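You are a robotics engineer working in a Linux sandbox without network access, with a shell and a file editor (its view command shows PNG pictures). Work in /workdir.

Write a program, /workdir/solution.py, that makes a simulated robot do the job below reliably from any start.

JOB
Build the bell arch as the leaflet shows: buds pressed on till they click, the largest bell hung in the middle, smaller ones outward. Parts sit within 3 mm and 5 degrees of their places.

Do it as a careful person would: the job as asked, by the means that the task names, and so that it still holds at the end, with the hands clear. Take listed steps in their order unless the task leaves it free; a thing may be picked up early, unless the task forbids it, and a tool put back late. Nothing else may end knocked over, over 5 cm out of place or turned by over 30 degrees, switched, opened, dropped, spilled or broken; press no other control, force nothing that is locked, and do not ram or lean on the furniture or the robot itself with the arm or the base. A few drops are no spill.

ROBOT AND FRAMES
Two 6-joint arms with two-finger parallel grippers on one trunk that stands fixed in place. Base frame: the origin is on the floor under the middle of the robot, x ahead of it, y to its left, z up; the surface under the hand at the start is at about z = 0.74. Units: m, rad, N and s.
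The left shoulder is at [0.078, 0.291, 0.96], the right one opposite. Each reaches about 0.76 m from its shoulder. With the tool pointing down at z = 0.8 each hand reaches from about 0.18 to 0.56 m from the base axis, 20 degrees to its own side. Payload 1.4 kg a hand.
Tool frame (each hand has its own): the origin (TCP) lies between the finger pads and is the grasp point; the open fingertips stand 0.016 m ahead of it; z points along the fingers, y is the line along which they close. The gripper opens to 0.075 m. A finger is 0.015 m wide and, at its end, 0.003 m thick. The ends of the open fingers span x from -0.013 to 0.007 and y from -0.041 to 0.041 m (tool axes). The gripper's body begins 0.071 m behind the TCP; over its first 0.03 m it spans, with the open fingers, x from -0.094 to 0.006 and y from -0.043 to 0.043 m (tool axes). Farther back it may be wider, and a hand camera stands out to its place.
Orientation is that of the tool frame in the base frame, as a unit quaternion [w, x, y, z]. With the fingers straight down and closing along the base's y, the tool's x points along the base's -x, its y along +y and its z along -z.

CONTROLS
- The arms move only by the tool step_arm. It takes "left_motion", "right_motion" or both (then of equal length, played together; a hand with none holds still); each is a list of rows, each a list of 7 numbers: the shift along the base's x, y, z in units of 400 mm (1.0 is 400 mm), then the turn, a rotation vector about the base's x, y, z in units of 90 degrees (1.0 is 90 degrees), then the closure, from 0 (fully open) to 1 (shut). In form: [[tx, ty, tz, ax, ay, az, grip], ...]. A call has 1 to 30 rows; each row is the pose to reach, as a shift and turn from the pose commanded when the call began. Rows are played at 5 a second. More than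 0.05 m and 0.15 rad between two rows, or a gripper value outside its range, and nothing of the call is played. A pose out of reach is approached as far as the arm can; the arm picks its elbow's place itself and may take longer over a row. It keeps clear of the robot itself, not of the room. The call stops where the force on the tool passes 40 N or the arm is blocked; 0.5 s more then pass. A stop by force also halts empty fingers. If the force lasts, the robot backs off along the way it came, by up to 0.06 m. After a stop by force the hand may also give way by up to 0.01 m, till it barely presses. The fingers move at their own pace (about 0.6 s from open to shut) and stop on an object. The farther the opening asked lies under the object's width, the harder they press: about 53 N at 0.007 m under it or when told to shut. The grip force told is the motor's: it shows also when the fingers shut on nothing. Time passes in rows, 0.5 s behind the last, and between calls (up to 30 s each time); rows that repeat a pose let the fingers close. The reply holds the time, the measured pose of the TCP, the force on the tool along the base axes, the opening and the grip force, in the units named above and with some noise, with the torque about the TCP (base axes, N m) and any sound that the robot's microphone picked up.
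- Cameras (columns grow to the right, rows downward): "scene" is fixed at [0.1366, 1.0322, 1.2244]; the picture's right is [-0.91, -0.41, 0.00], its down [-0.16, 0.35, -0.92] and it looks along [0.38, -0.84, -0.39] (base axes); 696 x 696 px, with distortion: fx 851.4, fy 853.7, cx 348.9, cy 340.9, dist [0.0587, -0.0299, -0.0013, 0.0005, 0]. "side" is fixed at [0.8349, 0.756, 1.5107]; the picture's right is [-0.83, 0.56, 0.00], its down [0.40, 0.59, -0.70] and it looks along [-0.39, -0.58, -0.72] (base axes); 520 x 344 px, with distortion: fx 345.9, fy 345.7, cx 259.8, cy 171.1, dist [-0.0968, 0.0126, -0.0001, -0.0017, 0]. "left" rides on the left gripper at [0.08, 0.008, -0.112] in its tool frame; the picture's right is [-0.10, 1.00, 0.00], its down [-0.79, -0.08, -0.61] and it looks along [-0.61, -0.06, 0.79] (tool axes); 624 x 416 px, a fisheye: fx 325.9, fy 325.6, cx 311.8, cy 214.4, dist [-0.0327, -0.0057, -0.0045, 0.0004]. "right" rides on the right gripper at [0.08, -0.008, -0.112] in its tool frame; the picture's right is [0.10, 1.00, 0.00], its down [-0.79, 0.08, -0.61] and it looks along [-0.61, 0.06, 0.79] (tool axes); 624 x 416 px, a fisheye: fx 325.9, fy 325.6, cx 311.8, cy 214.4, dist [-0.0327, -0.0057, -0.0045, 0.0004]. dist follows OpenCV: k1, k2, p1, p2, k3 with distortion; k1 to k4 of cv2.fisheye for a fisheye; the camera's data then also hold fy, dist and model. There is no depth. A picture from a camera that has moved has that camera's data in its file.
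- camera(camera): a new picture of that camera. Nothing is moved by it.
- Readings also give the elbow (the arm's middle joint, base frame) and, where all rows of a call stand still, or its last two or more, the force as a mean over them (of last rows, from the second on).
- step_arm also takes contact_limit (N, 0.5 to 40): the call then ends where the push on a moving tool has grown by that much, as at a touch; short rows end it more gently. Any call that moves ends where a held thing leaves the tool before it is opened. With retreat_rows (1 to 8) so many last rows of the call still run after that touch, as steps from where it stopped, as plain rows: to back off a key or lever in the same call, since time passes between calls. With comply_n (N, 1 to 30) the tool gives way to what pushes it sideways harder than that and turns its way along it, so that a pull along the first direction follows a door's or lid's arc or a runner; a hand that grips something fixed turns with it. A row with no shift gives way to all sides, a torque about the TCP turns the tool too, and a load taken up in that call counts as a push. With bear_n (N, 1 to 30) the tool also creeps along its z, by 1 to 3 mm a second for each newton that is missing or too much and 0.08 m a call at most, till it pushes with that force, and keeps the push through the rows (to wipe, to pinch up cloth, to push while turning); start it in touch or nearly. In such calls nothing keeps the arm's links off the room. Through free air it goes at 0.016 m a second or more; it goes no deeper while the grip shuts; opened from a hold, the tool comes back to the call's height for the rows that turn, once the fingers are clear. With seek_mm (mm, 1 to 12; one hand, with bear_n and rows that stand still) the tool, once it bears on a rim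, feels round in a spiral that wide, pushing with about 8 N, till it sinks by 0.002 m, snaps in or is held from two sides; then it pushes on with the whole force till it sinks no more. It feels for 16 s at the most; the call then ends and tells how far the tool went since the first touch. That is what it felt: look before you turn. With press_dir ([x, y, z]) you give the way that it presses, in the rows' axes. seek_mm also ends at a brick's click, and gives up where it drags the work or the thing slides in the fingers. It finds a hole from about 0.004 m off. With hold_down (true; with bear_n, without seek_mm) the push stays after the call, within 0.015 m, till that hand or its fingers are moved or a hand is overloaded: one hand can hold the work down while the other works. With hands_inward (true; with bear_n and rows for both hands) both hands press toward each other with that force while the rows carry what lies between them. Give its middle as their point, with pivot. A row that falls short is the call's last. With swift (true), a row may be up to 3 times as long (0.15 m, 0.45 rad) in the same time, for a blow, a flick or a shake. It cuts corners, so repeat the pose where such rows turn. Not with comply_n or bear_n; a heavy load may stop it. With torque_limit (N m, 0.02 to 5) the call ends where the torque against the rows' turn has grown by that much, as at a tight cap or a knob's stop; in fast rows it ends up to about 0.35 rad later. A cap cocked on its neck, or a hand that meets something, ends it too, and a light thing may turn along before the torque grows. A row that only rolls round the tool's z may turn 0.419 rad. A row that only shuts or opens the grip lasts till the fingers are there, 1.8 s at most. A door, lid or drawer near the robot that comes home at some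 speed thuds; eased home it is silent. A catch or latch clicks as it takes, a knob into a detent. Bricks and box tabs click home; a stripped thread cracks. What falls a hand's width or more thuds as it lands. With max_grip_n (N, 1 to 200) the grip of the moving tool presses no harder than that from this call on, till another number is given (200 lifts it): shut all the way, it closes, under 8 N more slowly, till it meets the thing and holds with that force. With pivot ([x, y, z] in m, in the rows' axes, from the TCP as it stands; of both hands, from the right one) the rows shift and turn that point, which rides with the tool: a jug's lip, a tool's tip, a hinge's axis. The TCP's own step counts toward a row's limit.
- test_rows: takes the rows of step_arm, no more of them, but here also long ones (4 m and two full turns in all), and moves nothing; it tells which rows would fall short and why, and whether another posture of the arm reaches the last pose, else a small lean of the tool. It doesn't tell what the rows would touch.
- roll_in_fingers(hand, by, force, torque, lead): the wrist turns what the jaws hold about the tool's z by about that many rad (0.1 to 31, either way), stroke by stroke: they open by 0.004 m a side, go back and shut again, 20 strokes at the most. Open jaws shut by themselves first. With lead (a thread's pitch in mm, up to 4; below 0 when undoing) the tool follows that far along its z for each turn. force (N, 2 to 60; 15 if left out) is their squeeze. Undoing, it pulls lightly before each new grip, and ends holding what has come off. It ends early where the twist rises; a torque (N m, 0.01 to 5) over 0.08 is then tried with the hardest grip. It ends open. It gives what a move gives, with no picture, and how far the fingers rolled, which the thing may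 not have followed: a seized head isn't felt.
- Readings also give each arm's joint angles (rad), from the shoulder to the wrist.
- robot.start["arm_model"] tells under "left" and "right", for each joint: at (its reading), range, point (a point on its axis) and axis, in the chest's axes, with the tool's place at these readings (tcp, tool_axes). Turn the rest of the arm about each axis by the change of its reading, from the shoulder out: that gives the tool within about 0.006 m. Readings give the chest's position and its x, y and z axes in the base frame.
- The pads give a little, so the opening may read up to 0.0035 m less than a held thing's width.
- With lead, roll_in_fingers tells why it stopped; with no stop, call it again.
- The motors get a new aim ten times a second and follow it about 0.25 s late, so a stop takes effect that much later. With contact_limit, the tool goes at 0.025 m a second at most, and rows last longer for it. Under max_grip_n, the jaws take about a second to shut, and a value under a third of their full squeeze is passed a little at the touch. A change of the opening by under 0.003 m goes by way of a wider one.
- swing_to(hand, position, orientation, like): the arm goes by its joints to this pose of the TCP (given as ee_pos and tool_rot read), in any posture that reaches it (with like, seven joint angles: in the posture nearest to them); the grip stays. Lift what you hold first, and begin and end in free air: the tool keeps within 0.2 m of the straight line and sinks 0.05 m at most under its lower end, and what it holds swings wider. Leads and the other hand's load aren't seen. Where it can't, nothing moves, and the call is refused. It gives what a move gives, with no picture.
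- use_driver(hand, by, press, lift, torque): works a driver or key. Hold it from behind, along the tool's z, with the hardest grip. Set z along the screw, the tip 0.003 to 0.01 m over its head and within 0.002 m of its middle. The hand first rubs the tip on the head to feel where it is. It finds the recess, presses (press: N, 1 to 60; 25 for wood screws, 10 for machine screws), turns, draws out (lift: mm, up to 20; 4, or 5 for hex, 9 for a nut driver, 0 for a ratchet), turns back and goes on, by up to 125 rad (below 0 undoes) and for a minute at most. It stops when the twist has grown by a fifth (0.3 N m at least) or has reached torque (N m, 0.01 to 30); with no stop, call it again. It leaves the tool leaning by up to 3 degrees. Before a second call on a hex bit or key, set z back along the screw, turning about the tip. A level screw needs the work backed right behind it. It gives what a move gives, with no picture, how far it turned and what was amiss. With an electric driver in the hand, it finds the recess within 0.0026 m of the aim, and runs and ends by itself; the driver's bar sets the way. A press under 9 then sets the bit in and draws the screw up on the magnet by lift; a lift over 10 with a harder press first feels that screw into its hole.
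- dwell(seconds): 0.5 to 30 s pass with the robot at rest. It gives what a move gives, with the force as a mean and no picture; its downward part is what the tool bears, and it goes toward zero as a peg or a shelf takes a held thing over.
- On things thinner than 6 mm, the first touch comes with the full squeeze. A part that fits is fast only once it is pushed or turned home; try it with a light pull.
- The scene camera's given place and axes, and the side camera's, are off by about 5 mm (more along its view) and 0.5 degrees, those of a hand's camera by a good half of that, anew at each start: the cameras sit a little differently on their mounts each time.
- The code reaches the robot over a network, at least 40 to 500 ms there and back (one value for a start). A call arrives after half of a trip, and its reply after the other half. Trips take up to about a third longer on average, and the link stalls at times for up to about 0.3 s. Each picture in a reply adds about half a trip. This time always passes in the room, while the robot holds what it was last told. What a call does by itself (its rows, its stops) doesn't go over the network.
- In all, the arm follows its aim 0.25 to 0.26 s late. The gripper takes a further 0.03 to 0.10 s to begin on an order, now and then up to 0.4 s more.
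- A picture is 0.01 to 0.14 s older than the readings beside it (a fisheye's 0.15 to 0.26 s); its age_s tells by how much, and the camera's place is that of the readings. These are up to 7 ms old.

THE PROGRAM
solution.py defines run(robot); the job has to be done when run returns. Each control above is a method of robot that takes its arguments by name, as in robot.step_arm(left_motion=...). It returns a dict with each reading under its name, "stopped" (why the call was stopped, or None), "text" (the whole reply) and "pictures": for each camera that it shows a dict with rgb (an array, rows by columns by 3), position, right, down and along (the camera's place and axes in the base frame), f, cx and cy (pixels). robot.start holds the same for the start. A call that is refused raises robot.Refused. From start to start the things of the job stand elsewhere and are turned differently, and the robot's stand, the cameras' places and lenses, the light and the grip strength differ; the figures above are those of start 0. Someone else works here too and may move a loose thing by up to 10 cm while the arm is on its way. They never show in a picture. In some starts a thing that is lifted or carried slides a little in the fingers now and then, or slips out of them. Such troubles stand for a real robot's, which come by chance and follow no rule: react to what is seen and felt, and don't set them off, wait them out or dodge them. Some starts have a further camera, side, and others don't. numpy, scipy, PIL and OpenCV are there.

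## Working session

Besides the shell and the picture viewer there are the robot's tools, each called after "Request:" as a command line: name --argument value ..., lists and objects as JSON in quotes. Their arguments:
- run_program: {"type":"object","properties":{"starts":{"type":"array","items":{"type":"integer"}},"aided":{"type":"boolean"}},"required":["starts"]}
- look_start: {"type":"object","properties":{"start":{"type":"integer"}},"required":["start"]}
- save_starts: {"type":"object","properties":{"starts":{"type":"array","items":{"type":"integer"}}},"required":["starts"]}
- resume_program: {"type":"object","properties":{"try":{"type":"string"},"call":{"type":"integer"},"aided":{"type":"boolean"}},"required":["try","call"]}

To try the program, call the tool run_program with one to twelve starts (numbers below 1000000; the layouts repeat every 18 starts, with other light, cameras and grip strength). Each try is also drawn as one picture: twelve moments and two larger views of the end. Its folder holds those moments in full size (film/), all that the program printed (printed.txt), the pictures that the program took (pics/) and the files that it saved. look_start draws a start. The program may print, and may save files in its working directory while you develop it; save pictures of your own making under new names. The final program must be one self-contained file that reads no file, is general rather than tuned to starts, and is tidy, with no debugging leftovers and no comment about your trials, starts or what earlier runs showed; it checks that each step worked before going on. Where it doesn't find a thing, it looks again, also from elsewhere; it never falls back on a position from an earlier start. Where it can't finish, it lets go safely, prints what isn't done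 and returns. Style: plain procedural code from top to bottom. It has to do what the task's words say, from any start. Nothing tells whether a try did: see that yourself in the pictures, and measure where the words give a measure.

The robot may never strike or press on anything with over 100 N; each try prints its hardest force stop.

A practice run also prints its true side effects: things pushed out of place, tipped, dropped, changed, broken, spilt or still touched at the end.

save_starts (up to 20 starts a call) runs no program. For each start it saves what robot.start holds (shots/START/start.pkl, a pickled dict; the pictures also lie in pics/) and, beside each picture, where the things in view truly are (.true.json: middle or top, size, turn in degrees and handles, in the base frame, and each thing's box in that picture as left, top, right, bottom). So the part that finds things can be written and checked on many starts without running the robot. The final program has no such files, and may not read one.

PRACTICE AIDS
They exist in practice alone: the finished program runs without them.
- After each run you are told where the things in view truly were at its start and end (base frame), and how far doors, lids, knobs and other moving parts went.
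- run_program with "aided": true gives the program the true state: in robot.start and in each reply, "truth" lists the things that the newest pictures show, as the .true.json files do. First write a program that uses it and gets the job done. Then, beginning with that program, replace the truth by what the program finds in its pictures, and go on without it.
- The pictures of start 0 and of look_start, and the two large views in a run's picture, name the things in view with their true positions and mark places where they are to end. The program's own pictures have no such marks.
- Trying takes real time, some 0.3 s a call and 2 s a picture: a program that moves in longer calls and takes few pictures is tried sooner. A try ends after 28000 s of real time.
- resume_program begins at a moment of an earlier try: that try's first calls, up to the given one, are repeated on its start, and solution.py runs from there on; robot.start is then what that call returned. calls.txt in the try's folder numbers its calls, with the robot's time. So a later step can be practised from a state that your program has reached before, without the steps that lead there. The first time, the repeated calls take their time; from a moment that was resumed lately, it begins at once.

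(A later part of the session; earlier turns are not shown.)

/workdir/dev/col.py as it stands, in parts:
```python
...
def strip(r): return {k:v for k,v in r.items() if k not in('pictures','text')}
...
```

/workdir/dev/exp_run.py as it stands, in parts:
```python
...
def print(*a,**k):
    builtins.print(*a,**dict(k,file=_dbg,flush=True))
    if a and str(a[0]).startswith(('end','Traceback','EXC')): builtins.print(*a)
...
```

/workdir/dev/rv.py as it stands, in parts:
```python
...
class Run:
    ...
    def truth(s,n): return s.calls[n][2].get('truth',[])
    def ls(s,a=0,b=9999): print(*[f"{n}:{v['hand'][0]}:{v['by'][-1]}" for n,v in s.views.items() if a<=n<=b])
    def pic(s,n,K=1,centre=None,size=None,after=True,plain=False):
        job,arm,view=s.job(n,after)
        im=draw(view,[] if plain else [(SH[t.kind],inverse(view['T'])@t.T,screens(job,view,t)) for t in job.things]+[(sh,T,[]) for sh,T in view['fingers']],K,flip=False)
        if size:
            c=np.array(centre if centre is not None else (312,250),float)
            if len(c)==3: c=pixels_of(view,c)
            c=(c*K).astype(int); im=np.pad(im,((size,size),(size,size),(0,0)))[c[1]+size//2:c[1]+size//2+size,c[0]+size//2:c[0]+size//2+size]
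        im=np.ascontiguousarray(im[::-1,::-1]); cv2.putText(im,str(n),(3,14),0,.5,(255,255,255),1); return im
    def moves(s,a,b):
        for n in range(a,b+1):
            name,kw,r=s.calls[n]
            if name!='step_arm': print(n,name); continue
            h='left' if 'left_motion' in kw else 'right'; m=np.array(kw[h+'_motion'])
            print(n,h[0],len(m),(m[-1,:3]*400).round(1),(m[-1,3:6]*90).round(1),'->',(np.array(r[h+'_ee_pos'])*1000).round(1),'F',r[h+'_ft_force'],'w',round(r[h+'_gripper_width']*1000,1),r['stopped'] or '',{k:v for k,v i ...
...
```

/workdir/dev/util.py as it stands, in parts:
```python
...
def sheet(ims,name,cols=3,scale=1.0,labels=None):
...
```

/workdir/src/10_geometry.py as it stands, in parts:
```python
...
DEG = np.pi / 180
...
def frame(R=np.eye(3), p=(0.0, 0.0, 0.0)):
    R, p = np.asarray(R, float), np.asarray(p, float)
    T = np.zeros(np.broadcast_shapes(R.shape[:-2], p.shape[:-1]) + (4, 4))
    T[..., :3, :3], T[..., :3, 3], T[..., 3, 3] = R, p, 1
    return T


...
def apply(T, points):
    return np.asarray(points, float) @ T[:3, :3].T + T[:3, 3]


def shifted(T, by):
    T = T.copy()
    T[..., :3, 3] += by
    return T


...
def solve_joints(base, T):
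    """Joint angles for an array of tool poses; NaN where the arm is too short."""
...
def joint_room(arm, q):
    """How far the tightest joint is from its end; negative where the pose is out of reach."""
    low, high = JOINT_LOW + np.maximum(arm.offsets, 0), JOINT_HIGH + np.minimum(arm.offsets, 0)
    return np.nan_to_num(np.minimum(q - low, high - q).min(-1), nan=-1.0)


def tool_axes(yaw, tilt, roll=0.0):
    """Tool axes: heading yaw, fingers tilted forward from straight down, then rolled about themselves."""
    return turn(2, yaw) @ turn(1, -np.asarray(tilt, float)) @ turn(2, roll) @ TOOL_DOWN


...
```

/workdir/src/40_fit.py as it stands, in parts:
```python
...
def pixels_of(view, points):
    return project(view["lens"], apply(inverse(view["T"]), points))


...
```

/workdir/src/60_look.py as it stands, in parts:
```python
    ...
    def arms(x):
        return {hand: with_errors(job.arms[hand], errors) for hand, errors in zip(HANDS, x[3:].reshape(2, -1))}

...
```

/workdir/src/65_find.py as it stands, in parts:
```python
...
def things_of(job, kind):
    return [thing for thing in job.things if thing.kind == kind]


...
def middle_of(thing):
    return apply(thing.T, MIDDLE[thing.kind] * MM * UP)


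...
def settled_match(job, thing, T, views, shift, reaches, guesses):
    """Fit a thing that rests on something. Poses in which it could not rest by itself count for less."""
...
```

View /workdir/tmp/a.png

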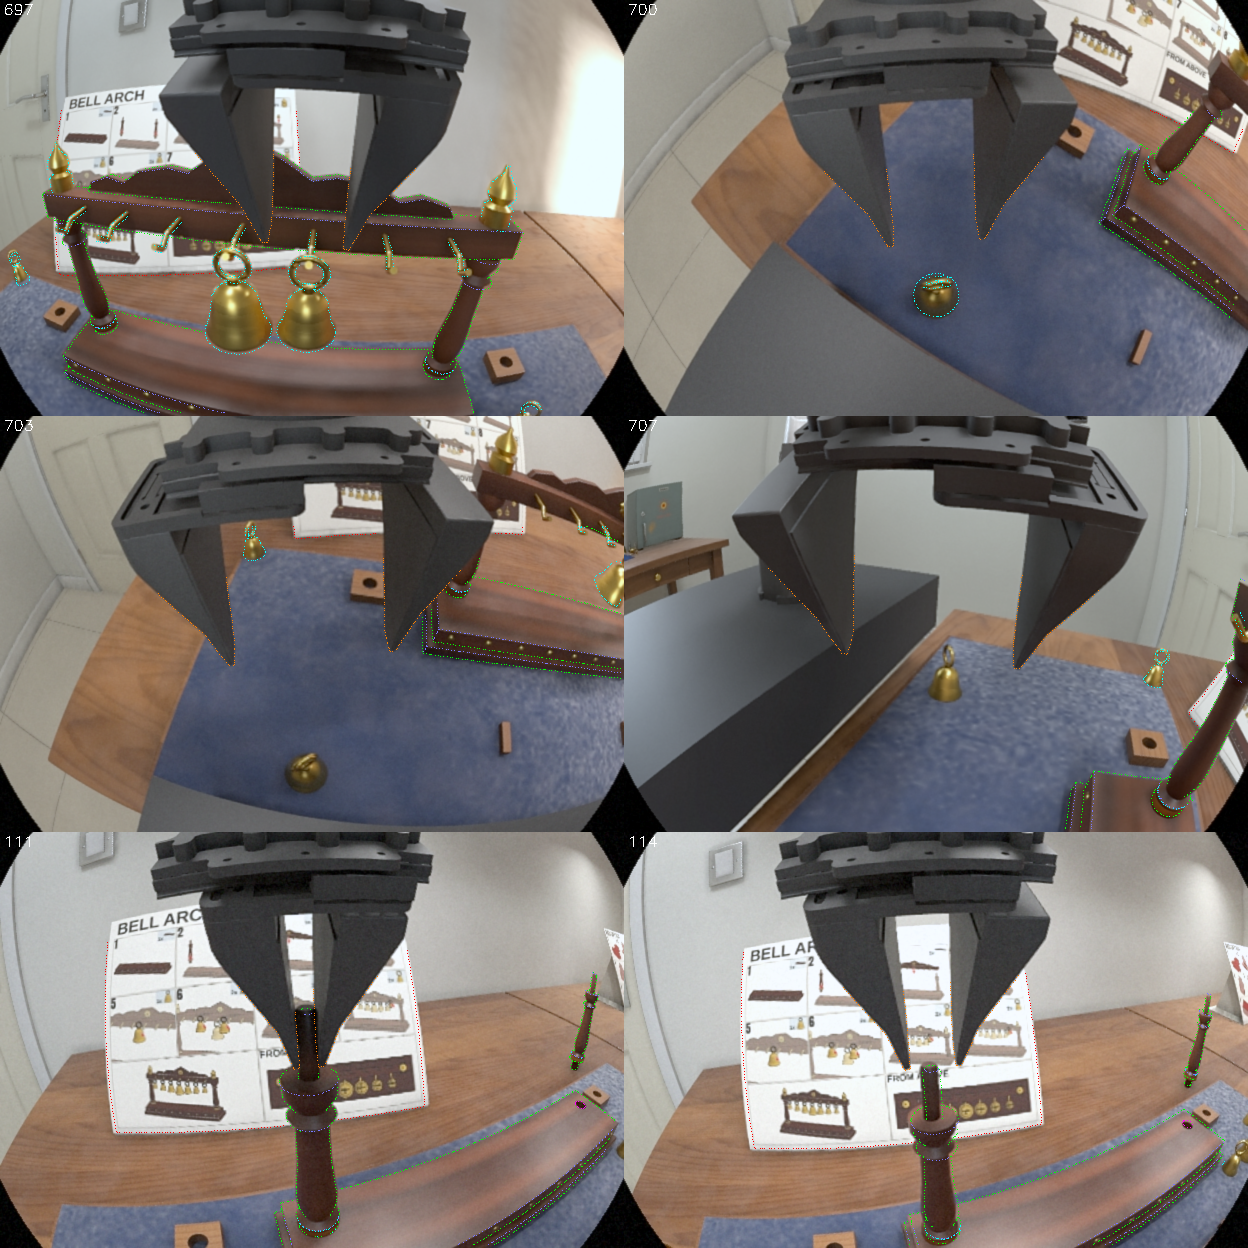

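```bash
cd /workdir/dev; python - <<'EOF'
from rv import *
R=Run('009_start3')
for n in (700,710,721,732):
    if n not in R.views: continue
    job,arm,view=R.job(n); t=[t for t in things_of(job,'medium') if not t.placed][0]
    f=settled_match(job,t,t.T,[view],.004,(14,7,4,2),150); print(n,f['match'],f['count'],f['T'][:3,3])
    px=pixels_of(view,middle_of(t)).astype(int); print(view['rgb'][px[1]-12:px[1]+13:6,px[0]].round(), view['stuff'][px[1]-12:px[1]+13:6,px[0],1],view['rgb'][px[1]+30,px[0]])
    for d in ((.05,0),(0,.05),(.05,.05)):
        f=settled_match(job,t,shifted(t.T,(*d,0)),[view],.004,(14,7,4,2),150); print('  empty',round(f['match'],2),end='')
R=Run('009_start6'); job,arm,view=R.job(114)
for tilt in (0,10,20):
  T=frame(tool_axes(45*DEG,tilt*DEG),(.21,.48,1.02)); q=solve_joints(arm.base,T); print(q,joint_room(arm,q),arm.offsets/DEG)
for k in (0,2,11,1,3):
    print(k,*[l.strip()[:75] for l in open(f'../runs/009_start{k}/printed.txt') if l.startswith('#') and 'r0' not in l][:14 if k!=3 else 22] if k in(1,3,11) else [],sep='\n')
EOF
```

```text
700 0.258522403693708 107 [0.2  0.35 0.76]
[[ 50.  35.  10.]
 [ 59.  44.  12.]
 [105.  85.  42.]
 [ 77.  57.  15.]
 [ 99.  82.  39.]] [1.   1.   1.   1.   0.99] [47.36 53.59 74.49]
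  empty 0.0  empty 0.0  empty 0.0710 0.13491710670683874 100 [0.2  0.36 0.76]
[[ 96.  81.  38.]
 [ 83.  65.  24.]
 [166. 148.  79.]
 [127. 101.  39.]
 [ 94.  73.  30.]] [1. 1. 1. 1. 1.] [43.85 49.74 70.25]
  empty 0.01  empty 0.01  empty 0.01721 0.32185840423819606 128 [0.2  0.35 0.76]
[[ 79.  62.  15.]
 [136. 111.  56.]
 [119.  92.  37.]
 [101.  78.  30.]
 [ 62.  49.  23.]] [1. 1. 1. 1. 1.] [40.38 46.14 64.83]
  empty 0.0  empty 0.0  empty 0.01732 0.3283435884233244 122 [0.2  0.35 0.76]
[[ 72.  51.  12.]
 [108.  87.  37.]
 [106.  84.  33.]
 [ 86.  68.  25.]
 [ 48.  41.  21.]] [1.   1.   1.   1.   0.99] [42.45 49.22 69.61]
  empty 0.0  empty 0.0  empty 0.01[0.75 0.13 1.57 1.45 0.01 0.04] -0.08060742001375587 [ 0.11  0.57 -0.8  -9.04 -0.4   3.78]
[ 0.75 -0.03  1.72  1.29  0.02  0.04] 0.08454816037427348 [ 0.11  0.57 -0.8  -9.04 -0.4   3.78]
[ 0.74 -0.19  1.87  1.12  0.03  0.04] 0.25219406192457994 [ 0.11  0.57 -0.8  -9.04 -0.4   3.78]
0
2
11
#28 t45 r136 post goal 1 left pin 20 p0.0 m0.1 from [531. 204. 820.]
#74 t134 r274 post rest right belly 107 p0.0 m1.1 from [ 639. -188.  754.]
#99 t176 r321 post goal -1 right belly 65 p0.0 m0.5 from [ 386. -282.  776.
#166 t265 r500 lintel rest left crest 0 p0.0 m0.6 from [260.   6. 777.]
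#184 t302 r556 lintel rest left crest 0 p0.0 m0.4 from [440.  47. 812.]
#204 t340 r622 lintel goal 0 left hooks 35 p0.0 m0.2 from [415.  50. 812.]
#242 t394 r722 bud goal -1 right base 30 p0.0 m0.2 from [ 340. -339.  771.]
#270 t439 r805 bud goal 1 left base 30 p0.0 m0.2 from [256. 418. 773.]
#273 t447 r814 bud goal 1 left base 30 p0.0 m0.2 from [255. 420. 773.]
#300 t487 r894 large goal 0 left ring 10 p-24.0 m0.4 from [298. 360. 774.]
#324 t522 r947 medium goal 1 left ring 40 p0.0 m0.4 from [393. 273. 772.]
#333 t536 r967 medium goal -1 right ring 30 p0.0 m0.4 from [ 522. -298.  77
#360 t579 r1049 medium goal 1 left ring 40 p0.0 m0.5 from [394. 272. 776.]
#384 t617 r1111 small goal 2 left ring 30 p0.0 m0.4 from [354. 381. 769.]
1
#28 t45 r124 small rest right skirt 128 p0.0 m1.6 from [583. -62. 750.]
#52 t112 r206 post goal -1 right pin 20 p0.0 m0.1 from [ 527. -204.  839.]
#94 t168 r289 post goal 1 left pin 20 p0.0 m0.1 from [428. 489. 840.]
#138 t228 r410 lintel rest left crest -15 p0.0 m0.5 from [272.  36. 775.]
#157 t270 r478 lintel goal 0 left hooks 35 p0.0 m0.1 from [422.  79. 813.]
#182 t306 r557 bud goal -1 right base 30 p0.0 m0.2 from [ 282. -326.  773.]
#218 t361 r659 bud goal 1 left base 30 p0.0 m0.3 from [234. 307. 773.]
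#256 t417 r771 large rest left skirt 142 p0.0 m1.1 from [570. 354. 753.]
#258 t428 r789 large rest left skirt 121 p0.0 m1.0 from [563. 355. 763.]
#274 t453 r824 large rest left skirt 142 p0.0 m1.1 from [566. 354. 759.]
#276 t462 r838 large rest left skirt 121 p0.0 m0.9 from [563. 356. 762.]
#278 t470 r853 large rest left skirt 142 p0.0 m1.0 from [564. 354. 761.]
#280 t478 r868 large rest left skirt 128 p0.0 m1.0 from [563. 354. 760.]
#282 t485 r879 large rest left skirt 142 p0.0 m1.0 from [564. 354. 762.]
3
#28 t48 r132 post goal -1 right pin 20 p0.0 m0.1 from [297. -50. 839.]
#70 t127 r266 post goal 1 left belly 65 p0.0 m0.7 from [529. 243. 755.]
#249 t386 r746 post goal 1 left belly 65 p0.0 m1.0 from [521. 239. 759.]
#423 t641 r1223 post rest left belly 86 p0.0 m1.2 from [523. 240. 757.]
#442 t675 r1280 post goal 1 left belly 58 p0.0 m0.5 from [316. 331. 776.]
#517 t778 r1503 lintel rest left crest 0 p0.0 m0.5 from [248.  61. 785.]
#534 t812 r1550 lintel goal 0 left hooks 28 p0.0 m0.4 from [368. 108. 814.]
#564 t858 r1624 bud goal -1 right base 30 p0.0 m0.2 from [ 481. -264.  755.
#588 t897 r1680 bud goal 1 left base 30 p0.0 m0.2 from [272. 392. 771.]
#619 t948 r1761 large rest left skirt 30 p0.0 m0.8 from [370. 508. 768.]
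#638 t988 r1807 large goal 0 left ring 30 p0.0 m0.2 from [353. 329. 778.]
#647 t1001 r1818 large goal 0 left ring 30 p0.0 m0.3 from [353. 332. 777.]
#674 t1042 r1859 medium goal -1 right ring 30 p0.0 m0.5 from [ 338. -333.  
#697 t1083 r1898 medium rest left ring -10 p0.0 m0.8 from [205. 354. 772.]
#707 t1108 r1924 medium rest left skirt -20 p0.0 m0.8 from [204. 355. 771.]
#717 t1136 r1949 medium rest left skirt -37 p0.0 m0.8 from [204. 354. 773.]
#728 t1166 r1976 medium rest left skirt -37 p0.0 m0.8 from [204. 358. 772.]
#739 t1197 r2006 medium rest left skirt -20 p0.0 m0.8 from [204. 358. 772.]
#750 t1229 r2033 medium rest left skirt -20 p0.0 m0.8 from [204. 355. 772.]
#760 t1257 r2055 medium rest left skirt -20 p0.0 m0.8 from [203. 354. 773.]
#771 t1286 r2079 medium rest left skirt -37 p0.0 m0.8 from [204. 354. 772.]
#782 t1317 r2103 medium rest left skirt -20 p0.0 m0.8 from [204. 357. 771.]
```

```bash
cd /workdir/dev; cat > t53.py <<'EOF'
from rv import *
def rel(run,a,b,kind):
    R=Run(run); out=[]
    for n in R.views:
        if a<=n<=b and R.views[n]['by'][-1]=='line_up':
            v=R.views[n]; job=SimpleNamespace(**v['after']); arm=job.arms[v['hand']]
            tr=R.truth(n); pl=[t for t in tr if 'plinth' in t['name']]; hs=[t for t in tr if kind in t['name']]
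            if not pl or not hs: continue
            T=arm.held.T; mid=apply(T,(0,0,.0894)); h=min(hs,key=lambda t:np.linalg.norm(t['centre']-mid)); P=things_of(job,'plinth')[0].T
            out.append((n,(mid-h['centre'])*1000,(apply(P,(0,0,.0175))-pl[0]['centre'])*1000,h['tilt'],np.arccos(T[2,2])/DEG,arm.held.match))
    for o in out[::max(len(out)//5,1)]: print(run,o[0],'post err',o[1].round(1),'plinth err',o[2].round(1),'tilt',o[3],round(o[4],1),'m',round(o[5],2))
    return R
R=rel('009_start3',70,249,'post'); rel('009_start3',442,517,'post'); rel('009_start11',99,166,'post'); rel('009_start0',138,300,'post')
ns=[n for n in R.views if 70<n<249 and R.views[n]['by'][-1]=='line_up']
ims=[R.pic(n,2,size=700,centre=(312,175)) for n in (ns[1],ns[5])]
R=Run('009_start1'); R.ls(256,315)
ims+=[R.pic(n,3,size=350,centre=middle_of([t for t in R.job(n,True)[0].things if t.kind=='large'][0])) for n in [n for n in R.views if 257<=n<=297][:8]]
sheet([ims[0],ims[1],np.vstack([np.hstack(ims[2:4]),np.hstack(ims[4:6])]),np.vstack([np.hstack(ims[6:8]),np.hstack(ims[8:10])])],'a',2,1)
R.moves(259,273)
EOF
python t53.py; grep -A16 "^#70 " ../runs/009_start3/printed.txt | cut -c1-70
```

```text
009_start3 86 post err [-3.7  0.7  5.2] plinth err [-1.8 -2.1  5. ] tilt 1 0.3 m 0.57
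009_start3 104 post err [-3.1  0.4  6.8] plinth err [-0.9 -2.5  7. ] tilt 1 0.4 m 0.6
009_start3 134 post err [-2.8  0.7  7.2] plinth err [-1.3 -2.7  7. ] tilt 2 1.6 m 0.53
009_start3 163 post err [-2.6 -1.5  7.5] plinth err [-2.6 -3.2  6.7] tilt 1 1.6 m 0.49
009_start3 195 post err [-2.3  0.7  8. ] plinth err [-0.9 -1.4  7.4] tilt 1 1.3 m 0.56
009_start3 229 post err [-2.3 -0.3  8.1] plinth err [-1.5 -3.1  8.2] tilt 1 1.1 m 0.53
009_start3 455 post err [-3.5  0.3  5.9] plinth err [-1.5 -2.1  5.4] tilt 1 1.2 m 0.6
009_start3 459 post err [-4.1 -0.6  6.2] plinth err [-3.  -3.5  5.3] tilt 1 0.8 m 0.59
009_start3 469 post err [-3.7 -1.4  6.8] plinth err [-2.1 -3.9  6.3] tilt 4 3.9 m 0.59
009_start3 472 post err [-3.4  0.4  6.8] plinth err [-1.5 -2.7  7.3] tilt 1 0.9 m 0.6
009_start3 481 post err [-3.8 -1.1  6.4] plinth err [-2.2 -3.6  6.6] tilt 2 2.0 m 0.57
009_start3 489 post err [-3.9 -1.4  7.3] plinth err [-2.8 -4.5  7.2] tilt 5 4.4 m 0.6
009_start3 492 post err [-2.3  0.1  8.6] plinth err [-0.3 -2.1  8.7] tilt 1 0.7 m 0.63
009_start3 494 post err [-2.3  1.8  8. ] plinth err [ 1.1 -1.5  8.3] tilt 1 0.2 m 0.64
009_start3 504 post err [-2.4  0.6  8.4] plinth err [-0.4 -1.8  8.6] tilt 1 1.0 m 0.63
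009_start11 113 post err [-2.5 -1.3  5.2] plinth err [-2.3  0.9  5.9] tilt 2 1.9 m 0.48
009_start11 117 post err [-3.3  0.9  6.5] plinth err [-4.   4.   6.8] tilt 0 0.8 m 0.48
009_start11 119 post err [-3.2  0.8  5.2] plinth err [-3.5  3.4  5.8] tilt 1 0.5 m 0.48
009_start11 128 post err [-3.5  0.4  6.3] plinth err [-3.4  3.5  7.2] tilt 0 0.3 m 0.49
009_start11 136 post err [-2.5 -1.8  6.8] plinth err [-1.7  1.1  6.5] tilt 0 0.6 m 0.48
009_start11 147 post err [-2.1 -1.5  6.1] plinth err [-1.7  1.5  6.4] tilt 1 1.1 m 0.47
009_start11 155 post err [-3.  -0.1  6.8] plinth err [-2.6  2.2  6.1] tilt 1 0.9 m 0.51
009_start0 151 post err [-3.8 -0.5  3.7] plinth err [-3.5  2.9  3.9] tilt 1 0.9 m 0.54
009_start0 165 post err [-3.7  0.8  5.2] plinth err [-4.2  4.   6. ] tilt 1 0.8 m 0.51
009_start0 186 post err [-3.4 -1.3  5. ] plinth err [-3.   2.9  4.9] tilt 2 1.7 m 0.52
009_start0 210 post err [-2.9 -0.3  6.8] plinth err [-3.   3.3  7. ] tilt 2 1.9 m 0.52
009_start0 234 post err [-4.  -0.3  6. ] plinth err [-3.5  3.7  6.3] tilt 1 0.6 m 0.51
009_start0 246 post err [-3.8 -0.5  4.9] plinth err [-3.7  3.5  5.2] tilt 1 1.3 m 0.52
256:l:put_in 258:l:take 260:l:take 264:l:take 276:l:take 278:l:take 280:l:take 282:l:take 284:l:take 286:l:take 288:l:take 290:l:take 292:l:take 295:l:take 304:l:do_move 306:l:set_down 311:l:set_down 313:l:take 315:l:take
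259 l 10 [22.3  5.4 32. ] [-10.2  21.5   3.5] -> [548.8 381.4 848.7] F [-9.7, -4.1, -1.6] w 60.8   
260 camera
261 l 4 [  9.6 -11.2 -35.1] [ 2.   2.2 -4.6] -> [562.8 374.8 818.5] F [1.0, 0.8, 0.9] w 60.8   
262 l 4 [  1.3  -6.4 -26.4] [0.6 0.4 0.8] -> [554.6 367.2 788.8] F [-10.0, -1.1, 0.2] w 60.8   
263 l 3 [10.5  3.9  9.8] [ 1.1 -2.6  0. ] -> [563.7 370.5 791.2] F [-4.9, -1.5, -0.8] w 60.8   
264 camera
265 l 1 [ -5.8  -7.1 -10.1] [-0.1  2.9 -0.4] -> [566.8 364.2 789.5] F [-9.8, -2.0, 1.0] w 60.8   
266 l 3 [  0.6  -3.8 -10.6] [ 0.6 -0.3  0. ] -> [558.7 358.8 772.6] F [-6.1, -0.3, 1.6] w 60.8   
267 l 3 [ 7.7  2.6 14.6] [ 0.8 -2.1  0. ] -> [570.9 362.4 782.4] F [-3.8, -0.4, -1.3] w 60.8   
268 l 3 [-9.3 -1.8 -1.6] [-0.4  2.2 -0. ] -> [564.8 361.5 781.6] F [1.8, 1.2, 0.5] w 60.8   
269 l 1 [ 7.6 -7.3 -5.4] [-2.  -0.8 -0.4] -> [569.  357.7 785.1] F [-5.6, 0.1, 0.8] w 60.8   
270 l 3 [ -1.4  -1.4 -16.4] [-0.4  0.1 -0. ] -> [567.  355.7 767.7] F [-6.4, -0.9, 0.9] w 60.8   
271 l 3 [-1.2  5.  -2.2] [1.8 0.4 0.1] -> [566.8 355.9 767.6] F [-3.7, -0.7, 1.8] w 60.8   
272 l 1 [2.  0.4 2. ] [ 0.1 -0.5  0. ] -> [568.2 356.2 766.2] F [-3.8, 0.3, 1.4] w 48.6   {'max_grip_n': 20.0}
273 l 1 [-0.9 -0.2 -0.9] [-0.   0.2  0. ] -> [567.8 356.1 765.9] F [-1.8, -0.1, 1.9] w 60.8   {'max_grip_n': 200}
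#70 t127 r266 post goal 1 left belly 65 p0.0 m0.7 from [529. 243. 755.
  take [-0.7 -0.2 -1.4] 25.4 0.44
  lower 0 0 False [-3.9  8.  -0.2] [-3.1  1.7  8.5] []
  lower 1 0 False [0.1 4.5 1.2] [-2.4  0.9  8.8] []
  lower -1 0 False [-0.6  3.9  0.8] [-3.3 -0.3  7.9] []
  lower 2 0 False [-2.5  4.   0.3] [-3.2  1.5 10.2] []
  lower -2 0 True [ 0.2 -0.4  6.2] [-0.3 -1.8  3.1] []
  home 5.3 [-1.7 -0.1 -5.3] [-5.   5.  15.1]
  home 5.9 [-3.3 -0.9 -5.9] [-10.2   3.7  28.3]
  lower 0 1 False [-3.5  5.6  0.6] [-3.5  1.4  8.7] []
  lower 0 -1 False [-0.9  3.2  0.9] [-4.1  0.8  7.3] []
  lower 1 1 False [-1.2  5.6  0.3] [-2.2  1.1  7.9] []
  lower -1 -1 False [0.1 2.9 1.4] [-2.5  0.7  8. ] []
  lower 1 -1 False [-4.3  3.1  0.1] [-2.   0.3  9.4] []
  lower -1 1 False [-0.2  2.9  1.2] [-3.5 -0.6 10.1] []
  lower 3 0 False [-1.7  4.5  0.1] [-1.5  2.3  8.2] []
  lower -3 0 False [-3.2 -0.3  1.3] [-5.8  0.5 15.1] []
```

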